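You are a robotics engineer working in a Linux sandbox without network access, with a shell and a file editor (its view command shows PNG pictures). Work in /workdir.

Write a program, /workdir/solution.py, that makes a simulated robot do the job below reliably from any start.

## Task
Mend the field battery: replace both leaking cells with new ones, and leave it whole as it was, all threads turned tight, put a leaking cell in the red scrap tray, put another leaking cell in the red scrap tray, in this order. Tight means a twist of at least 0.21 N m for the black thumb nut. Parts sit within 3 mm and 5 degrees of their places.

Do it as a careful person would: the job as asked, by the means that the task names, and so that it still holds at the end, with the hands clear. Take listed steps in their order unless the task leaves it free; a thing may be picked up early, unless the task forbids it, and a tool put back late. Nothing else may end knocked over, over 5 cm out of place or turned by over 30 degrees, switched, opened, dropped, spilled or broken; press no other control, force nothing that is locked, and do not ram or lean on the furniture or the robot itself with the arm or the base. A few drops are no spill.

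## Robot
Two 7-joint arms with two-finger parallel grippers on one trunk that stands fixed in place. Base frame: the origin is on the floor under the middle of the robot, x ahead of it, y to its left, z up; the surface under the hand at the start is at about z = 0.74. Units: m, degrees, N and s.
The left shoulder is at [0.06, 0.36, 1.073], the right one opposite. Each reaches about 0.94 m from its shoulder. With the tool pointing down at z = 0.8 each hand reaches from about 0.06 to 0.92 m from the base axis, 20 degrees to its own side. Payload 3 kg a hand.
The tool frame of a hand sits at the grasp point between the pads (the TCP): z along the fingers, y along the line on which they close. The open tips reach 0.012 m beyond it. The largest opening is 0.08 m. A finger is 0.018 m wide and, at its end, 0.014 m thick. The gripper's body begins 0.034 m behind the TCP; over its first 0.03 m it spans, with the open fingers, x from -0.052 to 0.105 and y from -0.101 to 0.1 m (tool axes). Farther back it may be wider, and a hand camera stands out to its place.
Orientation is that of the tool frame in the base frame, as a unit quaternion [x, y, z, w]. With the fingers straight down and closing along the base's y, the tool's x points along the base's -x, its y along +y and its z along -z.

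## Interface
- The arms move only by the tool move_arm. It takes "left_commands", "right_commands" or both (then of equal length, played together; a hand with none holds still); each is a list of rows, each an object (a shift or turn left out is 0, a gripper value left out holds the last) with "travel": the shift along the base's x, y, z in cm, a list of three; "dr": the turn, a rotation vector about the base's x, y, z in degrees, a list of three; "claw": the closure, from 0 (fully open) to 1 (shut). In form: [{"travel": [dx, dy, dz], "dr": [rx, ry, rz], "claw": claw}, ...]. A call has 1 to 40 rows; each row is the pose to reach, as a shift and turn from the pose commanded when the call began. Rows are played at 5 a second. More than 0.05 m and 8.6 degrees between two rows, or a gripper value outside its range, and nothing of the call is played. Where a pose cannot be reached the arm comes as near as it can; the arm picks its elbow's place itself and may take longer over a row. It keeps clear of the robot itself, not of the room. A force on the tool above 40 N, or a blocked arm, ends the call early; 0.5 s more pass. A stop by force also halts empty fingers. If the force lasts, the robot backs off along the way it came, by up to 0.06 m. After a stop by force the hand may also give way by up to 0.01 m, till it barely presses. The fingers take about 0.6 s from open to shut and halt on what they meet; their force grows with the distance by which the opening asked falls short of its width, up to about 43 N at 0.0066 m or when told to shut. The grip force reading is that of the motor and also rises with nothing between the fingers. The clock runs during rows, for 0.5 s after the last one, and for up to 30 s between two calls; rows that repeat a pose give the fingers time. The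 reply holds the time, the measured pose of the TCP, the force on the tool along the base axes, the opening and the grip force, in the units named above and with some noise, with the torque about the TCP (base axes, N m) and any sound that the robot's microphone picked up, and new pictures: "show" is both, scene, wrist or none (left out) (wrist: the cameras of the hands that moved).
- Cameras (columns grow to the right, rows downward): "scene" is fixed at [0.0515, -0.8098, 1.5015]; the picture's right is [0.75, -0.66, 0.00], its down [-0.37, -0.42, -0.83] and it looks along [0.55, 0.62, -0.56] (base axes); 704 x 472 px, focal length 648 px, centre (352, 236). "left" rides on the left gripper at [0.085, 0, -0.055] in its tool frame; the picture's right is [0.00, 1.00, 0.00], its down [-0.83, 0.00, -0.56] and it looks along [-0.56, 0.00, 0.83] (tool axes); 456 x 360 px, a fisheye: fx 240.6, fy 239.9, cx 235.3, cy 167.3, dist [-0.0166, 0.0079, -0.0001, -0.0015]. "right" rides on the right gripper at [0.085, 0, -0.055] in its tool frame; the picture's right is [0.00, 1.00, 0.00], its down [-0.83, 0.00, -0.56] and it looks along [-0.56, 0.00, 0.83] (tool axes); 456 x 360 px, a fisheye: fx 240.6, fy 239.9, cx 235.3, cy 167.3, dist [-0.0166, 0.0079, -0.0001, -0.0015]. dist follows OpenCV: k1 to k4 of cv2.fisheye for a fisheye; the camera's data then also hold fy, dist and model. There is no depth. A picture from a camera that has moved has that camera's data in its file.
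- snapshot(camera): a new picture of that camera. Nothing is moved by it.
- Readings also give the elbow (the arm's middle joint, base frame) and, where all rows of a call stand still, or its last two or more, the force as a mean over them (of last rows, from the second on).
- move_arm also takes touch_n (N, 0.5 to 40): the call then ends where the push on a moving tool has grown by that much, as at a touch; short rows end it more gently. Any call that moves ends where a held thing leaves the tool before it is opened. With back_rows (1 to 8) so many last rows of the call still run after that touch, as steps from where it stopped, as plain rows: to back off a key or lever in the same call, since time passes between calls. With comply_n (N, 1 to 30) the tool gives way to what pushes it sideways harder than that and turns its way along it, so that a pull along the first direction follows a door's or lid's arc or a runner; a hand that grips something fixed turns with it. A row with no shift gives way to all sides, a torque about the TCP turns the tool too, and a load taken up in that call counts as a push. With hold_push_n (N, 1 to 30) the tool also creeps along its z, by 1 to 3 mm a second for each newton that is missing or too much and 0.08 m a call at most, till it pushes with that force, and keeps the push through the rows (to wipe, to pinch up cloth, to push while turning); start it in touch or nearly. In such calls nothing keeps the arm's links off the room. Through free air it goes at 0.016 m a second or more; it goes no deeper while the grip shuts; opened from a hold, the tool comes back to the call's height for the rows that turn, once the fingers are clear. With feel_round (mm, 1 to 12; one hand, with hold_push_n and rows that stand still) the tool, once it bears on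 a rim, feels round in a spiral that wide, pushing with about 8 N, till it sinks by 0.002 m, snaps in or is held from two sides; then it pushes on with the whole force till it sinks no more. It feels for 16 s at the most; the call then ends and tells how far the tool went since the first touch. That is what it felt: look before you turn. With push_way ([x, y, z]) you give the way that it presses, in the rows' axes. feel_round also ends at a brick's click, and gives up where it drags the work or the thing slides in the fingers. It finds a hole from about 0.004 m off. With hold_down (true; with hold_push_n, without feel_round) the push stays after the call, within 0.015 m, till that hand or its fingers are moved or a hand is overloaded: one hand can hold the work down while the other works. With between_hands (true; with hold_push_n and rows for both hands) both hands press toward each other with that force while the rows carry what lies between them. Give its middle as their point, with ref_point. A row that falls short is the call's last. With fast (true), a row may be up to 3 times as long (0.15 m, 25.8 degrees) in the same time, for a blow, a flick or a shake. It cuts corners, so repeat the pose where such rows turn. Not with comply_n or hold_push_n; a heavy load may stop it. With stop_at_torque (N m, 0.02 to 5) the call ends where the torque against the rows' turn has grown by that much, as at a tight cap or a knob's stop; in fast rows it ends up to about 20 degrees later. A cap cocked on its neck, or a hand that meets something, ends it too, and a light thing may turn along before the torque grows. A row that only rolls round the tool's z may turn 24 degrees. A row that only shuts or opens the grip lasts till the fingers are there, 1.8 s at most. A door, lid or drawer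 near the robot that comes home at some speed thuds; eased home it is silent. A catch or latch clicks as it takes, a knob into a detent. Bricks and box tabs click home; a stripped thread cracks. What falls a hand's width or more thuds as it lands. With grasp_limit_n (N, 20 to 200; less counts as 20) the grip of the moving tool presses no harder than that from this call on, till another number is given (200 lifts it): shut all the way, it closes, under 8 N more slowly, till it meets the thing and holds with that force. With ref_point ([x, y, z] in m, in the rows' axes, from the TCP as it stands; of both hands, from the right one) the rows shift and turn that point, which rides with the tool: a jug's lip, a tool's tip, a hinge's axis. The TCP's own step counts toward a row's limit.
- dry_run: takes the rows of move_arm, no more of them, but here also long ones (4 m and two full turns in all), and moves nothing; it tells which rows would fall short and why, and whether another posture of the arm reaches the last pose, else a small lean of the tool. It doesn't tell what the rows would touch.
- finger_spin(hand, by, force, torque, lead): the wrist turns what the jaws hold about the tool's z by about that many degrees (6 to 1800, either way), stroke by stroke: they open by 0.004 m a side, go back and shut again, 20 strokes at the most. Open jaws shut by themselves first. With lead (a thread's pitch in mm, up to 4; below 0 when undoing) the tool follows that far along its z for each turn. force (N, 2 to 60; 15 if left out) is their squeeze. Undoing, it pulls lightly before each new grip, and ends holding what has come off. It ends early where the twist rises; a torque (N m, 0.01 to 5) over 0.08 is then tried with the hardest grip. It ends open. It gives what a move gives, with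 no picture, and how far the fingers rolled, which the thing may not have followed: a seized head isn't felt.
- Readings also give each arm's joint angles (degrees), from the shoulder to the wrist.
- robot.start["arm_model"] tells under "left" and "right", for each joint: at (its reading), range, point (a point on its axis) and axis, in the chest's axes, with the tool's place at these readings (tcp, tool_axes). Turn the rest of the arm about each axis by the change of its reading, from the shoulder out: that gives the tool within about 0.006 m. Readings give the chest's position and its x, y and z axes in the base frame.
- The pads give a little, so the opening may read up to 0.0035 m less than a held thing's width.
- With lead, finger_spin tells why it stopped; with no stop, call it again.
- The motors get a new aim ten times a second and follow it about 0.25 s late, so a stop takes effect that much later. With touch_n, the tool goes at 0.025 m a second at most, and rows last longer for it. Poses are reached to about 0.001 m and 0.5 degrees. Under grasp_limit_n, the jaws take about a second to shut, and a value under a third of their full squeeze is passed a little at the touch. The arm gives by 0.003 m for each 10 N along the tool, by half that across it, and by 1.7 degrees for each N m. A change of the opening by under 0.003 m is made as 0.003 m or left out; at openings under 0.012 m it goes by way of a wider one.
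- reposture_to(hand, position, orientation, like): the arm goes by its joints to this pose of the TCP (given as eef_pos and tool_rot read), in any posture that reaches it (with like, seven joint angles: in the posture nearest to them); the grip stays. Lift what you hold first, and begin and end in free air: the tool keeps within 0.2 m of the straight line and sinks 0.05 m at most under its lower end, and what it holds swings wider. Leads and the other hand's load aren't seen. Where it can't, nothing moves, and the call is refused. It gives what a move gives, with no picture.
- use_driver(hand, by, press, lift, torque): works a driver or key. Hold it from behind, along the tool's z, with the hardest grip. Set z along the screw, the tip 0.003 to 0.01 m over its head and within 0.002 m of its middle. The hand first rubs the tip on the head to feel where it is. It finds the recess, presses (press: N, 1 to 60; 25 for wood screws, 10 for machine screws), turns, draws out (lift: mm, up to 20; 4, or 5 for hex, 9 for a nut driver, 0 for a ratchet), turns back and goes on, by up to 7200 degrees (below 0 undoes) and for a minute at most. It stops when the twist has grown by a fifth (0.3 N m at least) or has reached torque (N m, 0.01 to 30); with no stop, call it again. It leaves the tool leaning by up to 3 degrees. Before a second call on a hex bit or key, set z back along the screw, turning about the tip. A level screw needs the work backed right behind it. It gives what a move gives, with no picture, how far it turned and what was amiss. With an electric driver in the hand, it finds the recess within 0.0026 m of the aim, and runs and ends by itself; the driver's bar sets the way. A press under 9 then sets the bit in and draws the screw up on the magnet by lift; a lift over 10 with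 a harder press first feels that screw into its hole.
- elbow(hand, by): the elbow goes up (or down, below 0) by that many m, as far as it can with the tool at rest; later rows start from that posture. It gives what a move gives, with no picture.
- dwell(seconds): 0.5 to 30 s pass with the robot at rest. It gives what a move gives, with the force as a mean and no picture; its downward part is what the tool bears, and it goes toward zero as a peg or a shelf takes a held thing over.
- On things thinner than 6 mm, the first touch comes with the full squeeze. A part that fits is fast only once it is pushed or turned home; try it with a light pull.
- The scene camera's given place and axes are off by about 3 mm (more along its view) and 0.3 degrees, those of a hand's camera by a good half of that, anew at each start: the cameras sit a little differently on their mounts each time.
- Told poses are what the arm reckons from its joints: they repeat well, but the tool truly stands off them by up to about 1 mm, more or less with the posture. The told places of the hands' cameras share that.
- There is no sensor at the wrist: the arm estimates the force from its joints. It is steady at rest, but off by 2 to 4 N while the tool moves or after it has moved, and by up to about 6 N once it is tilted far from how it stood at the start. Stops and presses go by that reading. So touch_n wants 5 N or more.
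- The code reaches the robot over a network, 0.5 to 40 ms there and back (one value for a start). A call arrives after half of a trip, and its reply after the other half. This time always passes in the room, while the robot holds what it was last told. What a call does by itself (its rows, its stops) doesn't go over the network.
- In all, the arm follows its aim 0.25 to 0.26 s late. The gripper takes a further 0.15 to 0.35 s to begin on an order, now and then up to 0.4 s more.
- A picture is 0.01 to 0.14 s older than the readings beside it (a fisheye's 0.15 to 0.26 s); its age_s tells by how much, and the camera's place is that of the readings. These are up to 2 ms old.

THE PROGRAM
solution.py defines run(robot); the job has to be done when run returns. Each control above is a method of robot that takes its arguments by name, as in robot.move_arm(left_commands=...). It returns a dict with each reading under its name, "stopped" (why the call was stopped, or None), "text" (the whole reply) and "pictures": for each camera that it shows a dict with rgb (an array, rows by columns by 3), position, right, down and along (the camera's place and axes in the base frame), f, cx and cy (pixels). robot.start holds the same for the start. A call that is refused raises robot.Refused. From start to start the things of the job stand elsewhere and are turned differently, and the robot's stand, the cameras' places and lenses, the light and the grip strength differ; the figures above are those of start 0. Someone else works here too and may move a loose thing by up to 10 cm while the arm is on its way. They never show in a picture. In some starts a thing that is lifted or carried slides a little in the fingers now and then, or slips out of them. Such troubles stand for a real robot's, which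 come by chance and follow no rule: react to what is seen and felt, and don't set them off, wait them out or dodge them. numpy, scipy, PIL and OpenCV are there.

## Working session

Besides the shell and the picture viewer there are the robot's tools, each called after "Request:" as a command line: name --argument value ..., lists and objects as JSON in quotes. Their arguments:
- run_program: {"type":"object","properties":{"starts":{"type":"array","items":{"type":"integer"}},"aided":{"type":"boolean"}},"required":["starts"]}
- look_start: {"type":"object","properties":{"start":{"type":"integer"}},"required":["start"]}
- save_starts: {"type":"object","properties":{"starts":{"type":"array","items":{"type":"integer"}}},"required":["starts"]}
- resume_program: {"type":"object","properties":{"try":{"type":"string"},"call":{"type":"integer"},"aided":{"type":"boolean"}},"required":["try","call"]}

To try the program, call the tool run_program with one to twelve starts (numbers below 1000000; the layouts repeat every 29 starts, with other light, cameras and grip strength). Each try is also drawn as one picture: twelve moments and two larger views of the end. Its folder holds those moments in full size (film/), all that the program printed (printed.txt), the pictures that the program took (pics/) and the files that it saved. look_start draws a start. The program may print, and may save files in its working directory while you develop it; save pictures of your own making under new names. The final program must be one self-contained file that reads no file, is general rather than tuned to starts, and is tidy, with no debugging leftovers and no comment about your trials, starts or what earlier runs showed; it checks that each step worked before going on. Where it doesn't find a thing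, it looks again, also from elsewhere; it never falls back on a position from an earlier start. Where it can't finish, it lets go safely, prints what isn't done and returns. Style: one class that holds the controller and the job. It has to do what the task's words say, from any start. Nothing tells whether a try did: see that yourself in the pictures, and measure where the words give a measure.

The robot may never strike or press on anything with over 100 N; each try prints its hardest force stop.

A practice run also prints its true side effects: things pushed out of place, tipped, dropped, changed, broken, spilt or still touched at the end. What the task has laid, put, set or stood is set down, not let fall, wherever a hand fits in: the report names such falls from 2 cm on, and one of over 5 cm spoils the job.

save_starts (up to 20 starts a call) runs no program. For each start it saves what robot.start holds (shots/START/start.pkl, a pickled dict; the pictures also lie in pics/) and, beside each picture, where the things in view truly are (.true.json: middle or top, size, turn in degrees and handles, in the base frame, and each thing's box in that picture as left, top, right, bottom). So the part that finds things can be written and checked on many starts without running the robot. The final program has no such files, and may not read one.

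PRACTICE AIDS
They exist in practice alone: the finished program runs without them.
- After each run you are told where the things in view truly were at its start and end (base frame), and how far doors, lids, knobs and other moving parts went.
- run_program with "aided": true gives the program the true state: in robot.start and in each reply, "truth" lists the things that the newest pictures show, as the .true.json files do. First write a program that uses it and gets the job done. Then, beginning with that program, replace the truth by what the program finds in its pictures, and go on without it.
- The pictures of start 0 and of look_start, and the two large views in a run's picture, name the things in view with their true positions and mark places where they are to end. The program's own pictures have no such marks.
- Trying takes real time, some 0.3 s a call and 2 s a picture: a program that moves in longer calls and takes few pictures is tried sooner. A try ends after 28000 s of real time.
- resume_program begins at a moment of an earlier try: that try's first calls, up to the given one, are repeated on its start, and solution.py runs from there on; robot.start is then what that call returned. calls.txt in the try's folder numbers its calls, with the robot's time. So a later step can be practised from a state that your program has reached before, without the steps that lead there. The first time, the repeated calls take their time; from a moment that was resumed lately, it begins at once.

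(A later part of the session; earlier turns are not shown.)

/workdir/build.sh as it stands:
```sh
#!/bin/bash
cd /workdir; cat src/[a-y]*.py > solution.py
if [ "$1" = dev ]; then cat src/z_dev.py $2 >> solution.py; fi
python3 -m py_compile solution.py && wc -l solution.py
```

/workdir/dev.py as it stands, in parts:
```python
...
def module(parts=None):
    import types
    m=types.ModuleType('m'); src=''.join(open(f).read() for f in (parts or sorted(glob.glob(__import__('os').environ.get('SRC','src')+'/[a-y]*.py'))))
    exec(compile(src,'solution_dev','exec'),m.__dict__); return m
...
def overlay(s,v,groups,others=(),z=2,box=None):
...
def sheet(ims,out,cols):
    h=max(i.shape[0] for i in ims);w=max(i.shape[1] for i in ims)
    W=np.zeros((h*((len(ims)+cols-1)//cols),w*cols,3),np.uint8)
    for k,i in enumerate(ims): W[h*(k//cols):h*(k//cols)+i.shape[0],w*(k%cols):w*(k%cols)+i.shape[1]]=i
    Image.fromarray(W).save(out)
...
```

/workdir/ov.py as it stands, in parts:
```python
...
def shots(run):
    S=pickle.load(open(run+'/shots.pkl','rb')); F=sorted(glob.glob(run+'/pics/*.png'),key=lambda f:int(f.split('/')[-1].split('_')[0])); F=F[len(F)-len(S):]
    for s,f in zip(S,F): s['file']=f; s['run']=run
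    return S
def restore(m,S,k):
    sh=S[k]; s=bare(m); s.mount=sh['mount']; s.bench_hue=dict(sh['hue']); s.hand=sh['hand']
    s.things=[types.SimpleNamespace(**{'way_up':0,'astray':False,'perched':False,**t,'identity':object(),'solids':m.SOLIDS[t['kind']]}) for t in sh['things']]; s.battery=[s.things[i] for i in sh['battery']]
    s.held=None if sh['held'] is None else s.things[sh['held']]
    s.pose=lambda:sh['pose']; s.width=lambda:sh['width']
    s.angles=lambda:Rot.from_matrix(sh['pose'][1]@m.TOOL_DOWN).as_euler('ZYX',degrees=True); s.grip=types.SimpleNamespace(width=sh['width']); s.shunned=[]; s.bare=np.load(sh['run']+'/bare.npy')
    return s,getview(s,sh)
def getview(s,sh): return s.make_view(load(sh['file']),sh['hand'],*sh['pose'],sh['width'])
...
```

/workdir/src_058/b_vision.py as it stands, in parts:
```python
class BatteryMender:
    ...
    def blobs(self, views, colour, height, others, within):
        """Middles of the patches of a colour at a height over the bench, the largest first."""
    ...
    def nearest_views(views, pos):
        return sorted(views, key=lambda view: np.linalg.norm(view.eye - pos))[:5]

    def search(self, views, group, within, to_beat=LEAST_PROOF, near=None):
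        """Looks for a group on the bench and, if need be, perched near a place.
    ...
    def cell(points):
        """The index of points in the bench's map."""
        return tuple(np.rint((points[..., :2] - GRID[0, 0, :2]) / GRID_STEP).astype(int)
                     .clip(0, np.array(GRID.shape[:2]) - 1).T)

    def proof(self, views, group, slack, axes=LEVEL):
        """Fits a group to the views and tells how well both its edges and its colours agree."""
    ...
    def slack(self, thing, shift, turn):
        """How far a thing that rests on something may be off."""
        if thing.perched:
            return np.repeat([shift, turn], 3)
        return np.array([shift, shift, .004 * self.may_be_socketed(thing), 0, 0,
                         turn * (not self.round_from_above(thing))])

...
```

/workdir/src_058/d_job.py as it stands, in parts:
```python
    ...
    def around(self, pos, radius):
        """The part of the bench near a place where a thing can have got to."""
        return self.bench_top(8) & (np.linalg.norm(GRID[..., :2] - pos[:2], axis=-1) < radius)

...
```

Request:
run_program --starts '[97]' --aided true

```text
start 97: the program ran to its end; ended at 820 s after 550 calls; force stops 0; side effects: none; picture: runs/061_start97/film.png
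truly, at the start (base frame, m): blue dry cell middle [0.585, 0.115, 0.778], turned -90.0 degrees; blue dry cell middle [0.585, 0.069, 0.778], turned -90.0 degrees; blue dry cell middle [0.642, -0.245, 0.77], turned 51.0 degrees; blue dry cell middle [0.502, -0.235, 0.776], turned -87.0 degrees; blue dry cell middle [0.585, -0.069, 0.778], turned -90.0 degrees; yellow cell link middle [0.585, 0.092, 0.819], turned -90.0 degrees; yellow cell link middle [0.585, 0.0, 0.819], turned -90.0 degrees; yellow cell link middle [0.585, -0.092, 0.819], turned -90.0 degrees; clamp bar middle [0.585, 0.0, 0.82], turned -90.0 degrees; black thumb nut middle [0.585, 0.16, 0.833], turned -90.0 degrees; black thumb nut middle [0.585, -0.16, 0.833], turned -90.0 degrees; leaking cell middle [0.585, 0.023, 0.778], turned -90.0 degrees; leaking cell middle [0.585, -0.023, 0.778], turned -90.0 degrees; cells scrap top [0.715, 0.246, 0.744], turned -113.0 degrees; red scrap tray middle [0.715, 0.246, 0.76], turned -113.0 degrees; spare cell block middle [0.503, -0.267, 0.755], turned -87.0 degrees
truly, at the end (base frame, m): blue dry cell middle [0.585, 0.115, 0.778], turned -90.0 degrees; blue dry cell middle [0.585, 0.069, 0.778], turned -90.0 degrees; blue dry cell middle [0.642, -0.245, 0.77], turned 51.0 degrees; blue dry cell middle [0.502, -0.235, 0.776], turned -87.0 degrees; blue dry cell middle [0.584, -0.069, 0.778], turned -90.0 degrees; blue dry cell middle [0.584, -0.115, 0.778], turned -90.0 degrees; yellow cell link middle [0.585, 0.092, 0.819], turned -90.0 degrees; yellow cell link middle [0.399, 0.273, 0.758], turned -90.0 degrees; yellow cell link middle [0.584, -0.092, 0.819], turned -90.0 degrees; clamp bar middle [0.401, 0.001, 0.746], turned -90.0 degrees; black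 thumb nut middle [0.497, 0.193, 0.748], turned -100.0 degrees; black thumb nut middle [0.481, -0.095, 0.748], turned 121.0 degrees; leaking cell middle [0.725, 0.273, 0.774], turned 4.0 degrees; leaking cell middle [0.706, 0.223, 0.774], turned -132.0 degrees; cells scrap top [0.715, 0.246, 0.744], turned -113.0 degrees; spare cell block middle [0.503, -0.267, 0.755], turned -87.0 degrees
Trouble: the leaking cell slipped out of the fingers.
Trouble: the leaking cell is not where it was.
Trouble: the leaking cell slipped out of the fingers.
Trouble: the leaking cell is not where it was.
Trouble: the leaking cell is nowhere to be seen.
The battery is mended, both cells are in the tray.
t 819.8 cpu 61
```

```bash
cd /workdir; ./build.sh; cmp solution.py solution_058.py; grep -E "search|recover|!!| scrap" runs/061_start97/log.txt | tail -n +5 | cut -c1-130 | head -60
```

```text
1599 solution.py
260 recover leaking cell  [left] t430.8
285 search leaking cell True 0.74 [0.579, 0.5617, 0.7565] up 0.00 err [2.0, -0.3, -0.5] tilt 90 1.5s
290 search leaking cell False 0.77 [0.5791, 0.5615, 0.7565] up 0.00 err [2.1, -0.5, -0.5] tilt 90 0.3s
293 search leaking cell False 0.61 [0.5793, 0.5619, 0.7565] up 0.00 err [2.3, -0.1, -0.5] tilt 90 0.4s
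341 search ---- harness done
345 search leaking cell False 0.00 [0.7049, 0.0799, 0.7705] up -1.00 err [458.9, -367.1, 14.5] tilt 89 0.0s
345 !! take: the leaking cell is not where it was
345 recover leaking cell  [left] t554.4
370 search leaking cell False 0.00 [0.4955, 0.3994, 0.7705] up 1.00 err [-170.5, -222.6, 0.5] tilt 0 0.1s
370 search leaking cell True 0.94 [0.2421, 0.4473, 0.7565] up 0.00 err [-423.9, -174.7, -13.5] tilt 0 1.7s
375 search leaking cell False 0.79 [0.2458, 0.4475, 0.7565] up 0.00 err [-0.2, 0.5, 0.5] tilt 89 0.2s
378 search leaking cell False 0.75 [0.2458, 0.4475, 0.7565] up 0.00 err [-0.2, 0.5, 0.5] tilt 89 0.2s
383 !! take: the leaking cell slipped out of the fingers
383 recover leaking cell  [left] t601.6
400 search leaking cell False 0.00 [0.4955, 0.3994, 0.7705] up 1.00 err [-170.5, -222.6, 0.5] tilt 0 0.1s
400 search leaking cell True 0.90 [0.2645, 0.4598, 0.7565] up 0.00 err [-401.5, -162.2, -13.5] tilt 0 0.9s
406 search leaking cell False 0.81 [0.2658, 0.4601, 0.7565] up 0.00 err [-0.2, 0.1, -0.5] tilt 90 0.1s
409 search leaking cell False 0.68 [0.2661, 0.46, 0.7565] up 0.00 err [0.1, 0.0, -0.5] tilt 90 0.2s
436 scrap tray leaking cell [left] t667.7
451 search leaking cell False 0.00 [0.4955, 0.3994, 0.7705] up 1.00 err [-170.5, -222.6, 0.5] tilt 0 0.0s
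451 !! take: the leaking cell is not where it was
451 recover leaking cell  [left] t686.7
476 search leaking cell False 0.00 [0.4955, 0.3994, 0.7705] up 1.00 err [-210.5, 176.4, -3.5] tilt 0 2.3s
495 search leaking cell False 0.00 [0.4955, 0.3994, 0.7705] up 1.00 err [-210.5, 176.4, -3.5] tilt 0 2.3s
495 !! recover: the leaking cell is nowhere to be seen
495 recover leaking cell  [left] t742.7
520 search leaking cell True 0.56 [0.6704, 0.6391, 0.7565] up 0.00 err [4.4, 17.1, -13.5] tilt 0 2.3s
525 search leaking cell True 0.81 [0.6665, 0.6214, 0.7705] up 1.00 err [0.5, -0.6, 0.5] tilt 0 0.2s
529 search leaking cell False 0.72 [0.666, 0.6215, 0.7705] up 1.00 err [0.0, -0.5, 0.5] tilt 0 0.2s
532 search leaking cell False 0.72 [0.6667, 0.6214, 0.7705] up 1.00 err [0.7, -0.6, 0.5] tilt 0 0.2s
537 scrap tray leaking cell [left] t799.7
```

```bash
cd /workdir; cat > t25.py <<'E'
from ov import *
m=module(); run='runs/061_start97'; S=shots(run)
K=[k for k,s in enumerate(S) if 451<s['n']<=495]; print(K,[ (S[k]['n'],S[k]['pose'][0].round(2).tolist()) for k in K])
s,_=restore(m,S,K[-1]); V=[getview(s,S[k]) for k in K]; t=[x for x in s.things if x.kind=='leaking cell' and abs(x.pos[0]-.4955)<.01][0]
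p0=t.pos; true=np.array([.666,.622,.7705])
for n in (8,16):
    t.pos=p0; t.rot=m.LEVEL; t.perched=False
    ok=s.search(V[:n],[t],s.around(p0,.6),.1,near=p0); print(n,ok,t.pos.round(3),t.rot[2,2],s.proof(s.nearest_views(V[:n],t.pos),[t],np.zeros(6)))
    t.pos=true; t.rot=m.LEVEL; t.perched=False; print(' at truth',s.proof(s.nearest_views(V[:n],true),[t],s.slack(t,.006,8)), s.around(p0,.6)[s.cell(true)])
    print(' blobs',[b[:2].round(3).tolist() for b in s.blobs(V[:n],m.WARM,.0305,[x for x in s.things if x is not t],s.around(p0,.6))])
t.pos=true
ims=[overlay(s,v,[[t]],z=1) for v in s.nearest_views(V,true)]
sheet(ims,'v/a.png',3)
E
python3 t25.py
```

```text
[93, 94, 95, 96, 97, 98, 99, 100, 101, 102, 103, 104, 105, 106, 107, 108] [(456, [0.52, 0.4, 0.93]), (459, [0.5, 0.42, 0.93]), (462, [0.48, 0.4, 0.93]), (465, [0.49, 0.38, 0.93]), (468, [0.5, 0.22, 1.08]), (470, [0.64, 0.26, 1.02]), (474, [0.5, -0.22, 1.08]), (476, [0.64, -0.26, 1.02]), (479, [0.42, -0.02, 1.04]), (481, [0.73, -0.08, 0.98]), (483, [0.7, -0.42, 0.98]), (485, [0.48, -0.5, 1.04]), (489, [0.42, 0.02, 1.04]), (491, [0.73, 0.08, 0.98]), (493, [0.7, 0.42, 0.98]), (495, [0.48, 0.5, 1.04])]
8 True [0.692 0.645 0.757] 0.0 0.4662481487187167
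 at truth 0.7900610320674867 True
 blobs [[0.677, 0.671], [0.914, 0.546], [1.04, 0.434]]
16 True [0.971 0.484 0.756] 0.0 0.5124081969261169
 at truth 0.7488310788030463 True
 blobs [[0.729, 0.673], [0.944, 0.513], [0.4, 0.693]]
```

View /workdir/v/a.png

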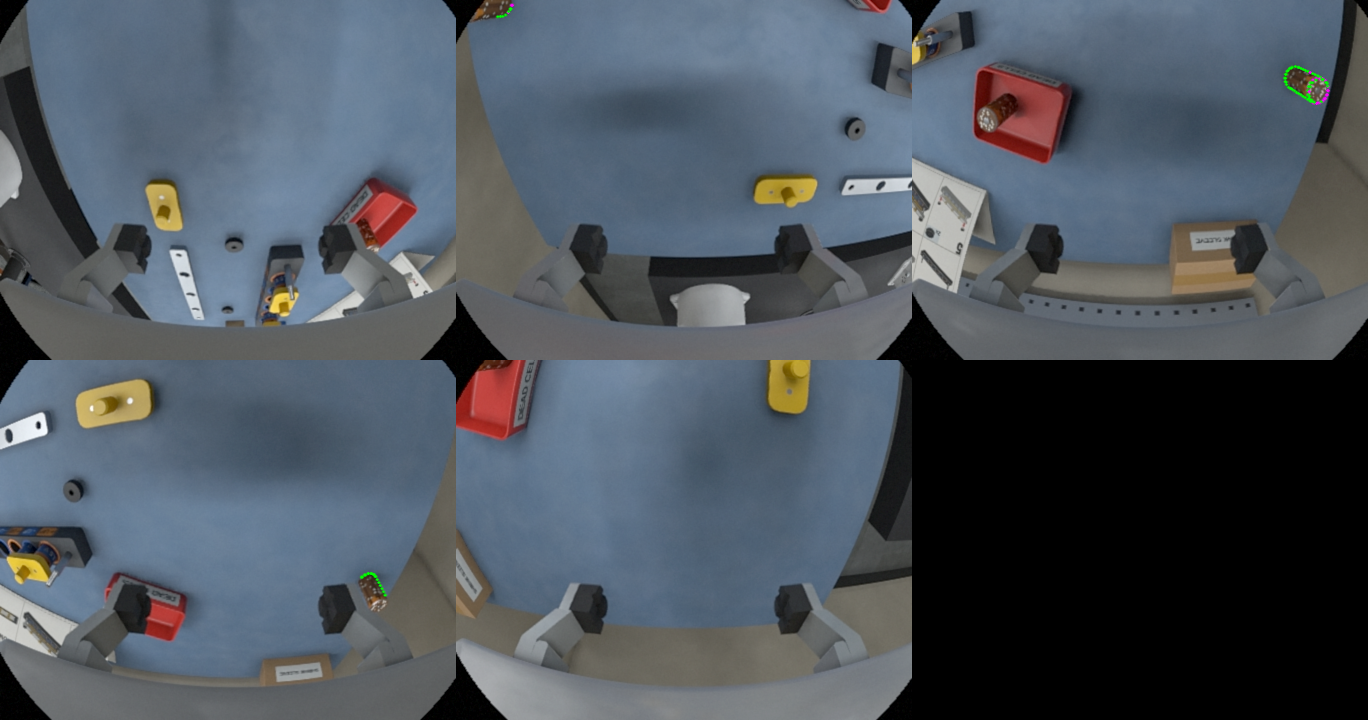

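```bash
cd /workdir && cmp solution.py solution_058.py && echo same && wc -l solution.py && python3 -m py_compile solution.py && grep -n -i -E "open\(|truth|start 0|trial|pickle|imwrite|\.save|debug" solution.py; awk 'length>120' solution.py | wc -l; grep -n "^class \|^def " solution.py
```

```text
same
1599 solution.py
0
119:class BatteryMender:
1598:def run(robot):
```

```bash
cd /workdir && cat solution.py | sed -n 1,260p
```

```text
"""Mends the field battery: swaps its two leaking cells for new ones and scraps them."""
from itertools import product
from types import SimpleNamespace

import cv2
import numpy as np
from scipy import ndimage
from scipy.spatial import cKDTree
from scipy.spatial.transform import Rotation

BENCH = 0.74
UP = np.array([0.0, 0.0, 1.0])
LEVEL = np.eye(3)
FLIPPED = np.diag([1.0, -1.0, -1.0])
ON_SIDE = np.array([[1.0, 0.0, 0.0], [0.0, 0.0, -1.0], [0.0, 1.0, 0.0]])
ON_PEG_AND_SIDE = Rotation.from_euler("x", 120, degrees=True).as_matrix()
ON_PEG_AND_END = Rotation.from_euler("y", 149, degrees=True).as_matrix()
TOOL_DOWN = np.diag([-1.0, 1.0, -1.0])
SIDES = {"left": 1, "right": -1}

# A solid is an upright prism in its thing's own frame:
# (x, y, half length, half width, corner radius, bottom, top). A cell's z points to its plus end.
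STUDS = (-.16, .16)
LINKS = (-.092, 0, .092)
POCKETS = (-.115, -.069, -.023, .023, .069, .115)
BAND = 0.0117           # where a new cell's orange band begins
PEG = 0.017             # width of the peg on a link
PLATE = 0.0126          # thickness of a link
CAN = (0, 0, .0154, .0154, .0154, -.031, .0292)
SOLIDS = {
    "new cell": [(0, 0, .0167, .0167, .0167, *ends) for ends in ((-.0296, BAND), (BAND, .0279))] + [CAN],
    "leaking cell": [(0, 0, .0167, .0167, .0167, -.0296, .0279), CAN],
    "nut": [(0, 0, .0145, .0145, .0145, -.002, .0075), (0, 0, .009, .009, .009, -.0075, -.002)],
    "link": [(0, 0, .0452, .0212, .0125, -.0063, .0063),
             (0, 0, .0085, .0085, .0085, .0065, .027),
             (0, 0, .0067, .0067, .0067, .029, .0295)],
    "bar": [(0, 0, .175, .0149, .007, -.0058, .0058)],
    "holder": [(0, 0, .18, .028, .006, .003, .0324)]
              + [(x, 0, .004, .004, .004, .032, .094) for x in STUDS]
              + [(x, 0, .003, .003, .003, .094, .098) for x in STUDS],
    "tray": [(0, 0, .063, .053, .008, -.017, .0185)],
}
# A mark is a circle on a face: (x, z, radius, the side it faces).
MARKS = {
    "nut": [(0, side * .0075, .004, side) for side in (-1, 1)],
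    "link": [(x, .0065, .003, 1) for x in (-.023, .023)],
    "bar": [(x, side * .006, radius, side) for side in (-1, 1)
            for radius, places in ((.0055, STUDS), (.0103, LINKS)) for x in places],
    "holder": [(x, .0324, radius, 1) for x in POCKETS for radius in (.0185, .0225)],
}
# The ways a thing can lie on the bench: (orientation, height of its origin, headings to try).
ANY_WAY, HALF_WAY = range(0, 360, 15), range(0, 180, 10)
RESTS = {
    "new cell": [(LEVEL, .033, [0]), (FLIPPED, .033, [0]), (ON_SIDE, .0165, ANY_WAY)],
    "leaking cell": [(LEVEL, .0305, [0]), (FLIPPED, .0305, [0]), (ON_SIDE, .0165, HALF_WAY)],
    "nut": [(LEVEL, .0075, [0]), (FLIPPED, .0075, [0]), (ON_SIDE, .0148, ANY_WAY)],
    "link": [(LEVEL, .0065, HALF_WAY), (ON_SIDE, .021, ANY_WAY),
             (ON_PEG_AND_SIDE, .0215, ANY_WAY), (ON_PEG_AND_END, .0287, ANY_WAY)],
    "bar": [(LEVEL, .006, range(0, 180, 3))],
    "holder": [(LEVEL, 0, range(0, 180, 4))],
    "tray": [(LEVEL, .02, HALF_WAY)],
}
# Per part: its width in the fingers, how far above its origin they take it, the height of its
# origin when seated, how far it sinks from where it can first catch on its way there, the tilt
# from which it still rights itself, and the pinches for when it lies on its side:
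# (how far along its axis, yaw from that axis, width).
CELL = SimpleNamespace(width=.0328, grasp=.022, seat=.0383, sink=.024, rights=20,
                       lying=[(along, 0, .0328) for along in (-.014, 0, .014)] + [(0, 90, .0605)])
PARTS = {
    "new cell": CELL,
    "leaking cell": CELL,
    "link": SimpleNamespace(width=.0418, grasp=.007, seat=.0675, sink=.013, rights=65, lying=[(.019, 0, PEG)]),
    "bar": SimpleNamespace(width=.0298, grasp=.0082, seat=.08, sink=.024, rights=55, lying=[(0, 90, .012)]),
    "nut": SimpleNamespace(width=.0293, grasp=.0065, seat=.101, sink=.0045, rights=45, lying=[(.003, 0, .0293)]),
}
# How the aim of the bar is varied from try to try: (along the battery, across it, degrees).
NUDGES = np.array([(0, 0, 0), (1, 0, 0), (-1, 0, 0), (0, 0, 1), (0, 0, -1), (0, 1, 0), (0, -1, 0)]) * (.0012, .001, .35)
NUT_HOME = 0.0935       # height of a nut that bears on the bar
THREAD_PITCH = 0.00125
STROKE = 260            # degrees that the wrist turns a nut in one go
TIGHT = 0.3             # N m; leaves a margin over the 0.21 asked for
TRAY_FLOOR = -0.016     # from the tray's origin

SHOULDER = np.array([.06, .36])
REACH = 0.8
SAFE_HEIGHT = BENCH + 0.12      # all on the bench that has to be passed over is lower
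WRIST_MIDDLE = {"left": -70, "right": 70}       # the yaw in the middle of each wrist's range
# However the arm is bent, its wrist stays in a cylinder round the tool's z: (radius, where it begins).
WRIST = (.16, -.155)
# What of the hand comes lowest as it pitches, in the tool frame: the wrist, the body, then the fingertips.
GRIPPER_CORNERS = np.array([(-WRIST[0], 0, WRIST[1]), (WRIST[0], 0, WRIST[1]),
                            (-.054, 0, -.036), (.092, 0, -.032), (.107, 0, -.048),
                            (-.009, 0, .0125), (.009, 0, .0125)])
# Boxes round one half of the gripper's body, its bracket and its camera: (least corner, greatest corner).
GRIPPER_BODY = [[(-.024, -1, -1), (.024, .102, -.034)], [(-.034, -1, -1), (.034, .102, -.047)],
                [(-.054, -1, -1), (.06, .028, -.043)], [(.06, -1, -1), (.106, .035, -.035)]]
OPEN = 0.08
FULL_GRIP = 200
MOST_ROWS = 40
# Where a hand looks over the bench from: (x, y to its own side, z, pitch).
OUTLOOKS = [(.5, .22, 1.08, 20), (.64, .26, 1.02, 0)]
MORE_OUTLOOKS = [(.42, .02, 1.04, 20), (.73, .08, .98, 0), (.7, .42, .98, 0), (.48, .5, 1.04, 20)]

# Colour classes of a pixel, as bits.
BARE, BLUE, GREY, DARK, TAN, WARM, YELLOW, RED = (1 << bit for bit in range(8))
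MIRRORED = GREY | DARK | TAN | WARM     # what a shiny face may show
PAINT = {"new cell": BLUE, "leaking cell": WARM, "nut": DARK, "link": YELLOW, "bar": GREY,
         "holder": DARK | GREY | BLUE | WARM, "tray": RED}
LEAST_PROOF, SURE_PROOF, CLEAR_PROOF, GOOD_PROOF = 0.3, 0.5, 0.57, 0.7
LEAST_VOTES = 10        # points that have to speak for turning a cell's model end for end
PERCHED_DOUBT = 0.08    # a pose that is free in every way has to fit better by this much

# The bench is mapped on this grid of points.
GRID_STEP = 0.008
GRID = np.stack(np.meshgrid(np.arange(.16, 1.05, GRID_STEP), np.arange(-.8, .8, GRID_STEP), BENCH,
                            indexing="ij"), -1)[:, :, 0]


class BatteryMender:
    """Controller and job. It keeps a model of the things on the bench and checks it against each picture."""

    def __init__(self, robot):
        self.robot, self.state = robot, robot.start
        self.mount = {hand: np.zeros(6) for hand in SIDES}    # error of each camera's told place
        self.bench_hue = {}
        self.bare = np.zeros(GRID.shape[:2], bool)
        self.things = []        # all that has been found
        self.battery = []       # the holder, then the parts now seated on it
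        self.tray = None
        self.hand = None        # the hand at work; the other one waits at its side
        self.held = None
        self.grip = None        # how the held thing sits in the fingers
        self.failed_grasps = []     # the tool's angles in the tries since it last held something
        self.knocked_off = []   # links that have to be put back
        self.idling = {}        # per stud: the hand that ran its nut down, and the torque it read then
        self.shunned = []       # spots where setting a thing down went wrong

    # ------------------------------------------------------------------ geometry

    @staticmethod
    def yawed(degrees):
        return Rotation.from_euler("z", degrees, degrees=True).as_matrix()

    @staticmethod
    def thing(kind, pos, rot=LEVEL, solids=None):
        """seat is a part's place along the battery, way_up the sign of its z there (0: either will do).
        A thing is astray from a fall till it is gripped, and perched if it has landed on or against something.
        """
        return SimpleNamespace(identity=object(), kind=kind, solids=solids or SOLIDS[kind],
                               pos=np.array(pos, float), rot=np.array(rot),
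                               seat=None, way_up=int(kind in ("nut", "link")), astray=False, perched=False)

    @staticmethod
    def round_from_above(thing):
        return thing.solids[0][2] == thing.solids[0][4] and abs(thing.rot[2, 2]) > .98

    @staticmethod
    def outline(solid, step):
        """Points round a solid's cross-section, and their outward normals."""
        x, y, a, b, r = solid[:5]
        points, normals = [], []
        count = max(3, round(r * np.pi / 2 / step))
        for k, (sx, sy) in enumerate(((1, 1), (-1, 1), (-1, -1), (1, -1))):
            corner = np.array([x + sx * (a - r), y + sy * (b - r)])
            angle = (k + (np.arange(count) + .5) / count) * np.pi / 2
            out = np.c_[np.cos(angle), np.sin(angle)]
            points += list(corner + r * out)
            normals += list(out)
            side = np.array([-np.sin(k * np.pi / 2), np.cos(k * np.pi / 2)])
            length = 2 * ((b if k % 2 else a) - r)
            for along in np.arange(step / 2, length, step):
                points.append(corner + r * side + along * np.array([-side[1], side[0]]))
                normals.append(side)
        return np.array(points), np.array(normals)

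    def edges(self, thing, eye, step):
        """Points on the lines that a thing shows to an eye, and the lines' directions."""
        seen_from = (eye - thing.pos) @ thing.rot
        points, ways = [], []

        def ring(solid, z):
            xy, out = self.outline(solid, step)
            points.extend(np.c_[xy, np.full(len(xy), z)])
            ways.extend(np.c_[-out[:, 1], out[:, 0], np.zeros(len(xy))])

        for solid in thing.solids:
            ring(solid, solid[5])
            ring(solid, solid[6])
            xy, out = self.outline(solid, min(step, solid[4] / 8) if solid[2] == solid[4] else step)
            facing = ((seen_from[:2] - xy) * out).sum(1) > 0
            for i in np.flatnonzero(facing != np.roll(facing, 1)):
                for z in np.arange(solid[5] + step / 2, solid[6], step):
                    points.append(np.r_[(xy[i] + xy[i - 1]) / 2, z])
                    ways.append(UP)
        for x, z, r, side in MARKS.get(thing.kind, ()):
            if (seen_from[2] - z) * side > 0:
                ring((x, 0, r, r, r), z)
        return np.array(points) @ thing.rot.T + thing.pos, np.array(ways) @ thing.rot.T

    def surface(self, thing, step):
        """Points all over a thing, their outward normals and the colour classes due there."""
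        points, normals = [], []
        for solid in thing.solids:
            x, y, a, b, r, bottom, top = solid
            xy, out = self.outline(solid, step)
            levels = int(np.ceil((top - bottom) / step))
            for z in bottom + (np.arange(levels) + .5) / levels * (top - bottom):
                points.append(np.c_[xy, np.full(len(xy), z)])
                normals.append(np.c_[out, np.zeros(len(xy))])
            face = np.mgrid[-a + step / 4:a:step, -b + step / 4:b:step].reshape(2, -1).T
            face -= face.mean(0)
            face = face[np.linalg.norm(np.maximum(np.abs(face) - (a - r, b - r), 0), axis=1) <= r] + (x, y)
            for z, side in ((bottom, -1), (top, 1)):
                points.append(np.c_[face, np.full(len(face), z)])
                normals.append(np.tile(side * UP, (len(face), 1)))
        points, normals = np.concatenate(points), np.concatenate(normals)
        paint = np.full(len(points), PAINT[thing.kind])
        if thing.kind == "new cell":
            paint[points[:, 2] > BAND] = WARM
            paint[normals[:, 2] != 0] = MIRRORED
        elif thing.kind in ("leaking cell", "nut", "bar"):
            paint[normals[:, 2] != 0] |= MIRRORED
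        return points @ thing.rot.T + thing.pos, normals @ thing.rot.T, paint

    @staticmethod
    def hidden(points, eye, things, inset):
        """Which points have a solid of these things between them and the eye."""
        angle = np.arange(16) * np.pi / 8
        planes = np.r_[np.c_[np.cos(angle), np.sin(angle), np.zeros(16)], [UP, -UP]]
        covered, rays = np.zeros(len(points), bool), points - eye
        lengths = np.linalg.norm(rays, axis=1)
        for thing in things:
            size = max(np.linalg.norm([abs(x) + a, abs(y) + b, max(-bottom, top)])
                       for x, y, a, b, _, bottom, top in thing.solids) + 2 * abs(inset)
            offset = thing.pos - eye
            nearest = np.clip(rays @ offset / lengths, 0, None)
            near = np.flatnonzero(offset @ offset - nearest ** 2 < size ** 2)
            start = (points[near] - thing.pos) @ thing.rot @ planes.T
            rate = -offset @ thing.rot @ planes.T - start
            rate[np.abs(rate) < 1e-9] = 1e-9
            for x, y, a, b, r, bottom, top in thing.solids:
                reach = planes[:16, :2] @ (x, y) + np.abs(planes[:16, :2]) @ (a - r, b - r) + r * .98
                crossing = (np.r_[reach, top, -bottom] - inset - start) / rate
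                enters = np.where(rate < 0, crossing, 0).max(1)
                leaves = np.where(rate > 0, crossing, 1).min(1)
                covered[near] |= enters < leaves
        return covered

    def gripper(self, tcp, tool, opening):
        """The fingers and the body as its own camera sees them."""
        half = opening / 2
        solids = [(-.01, 0, .05, .11, 0, -.06, -.036)]
        for side in (-1, 1):
            solids += [(0, side * (half + .0085), .0105, .0095, 0, -.014, .013),
                       (0, side * (half + .018), .0115, .013, 0, -.022, -.002),
                       (0, side * (half + .028), .0125, .016, 0, -.04, -.014)]
        return self.thing("gripper", tcp, tool, solids)

    # ------------------------------------------------------------------ pictures
```

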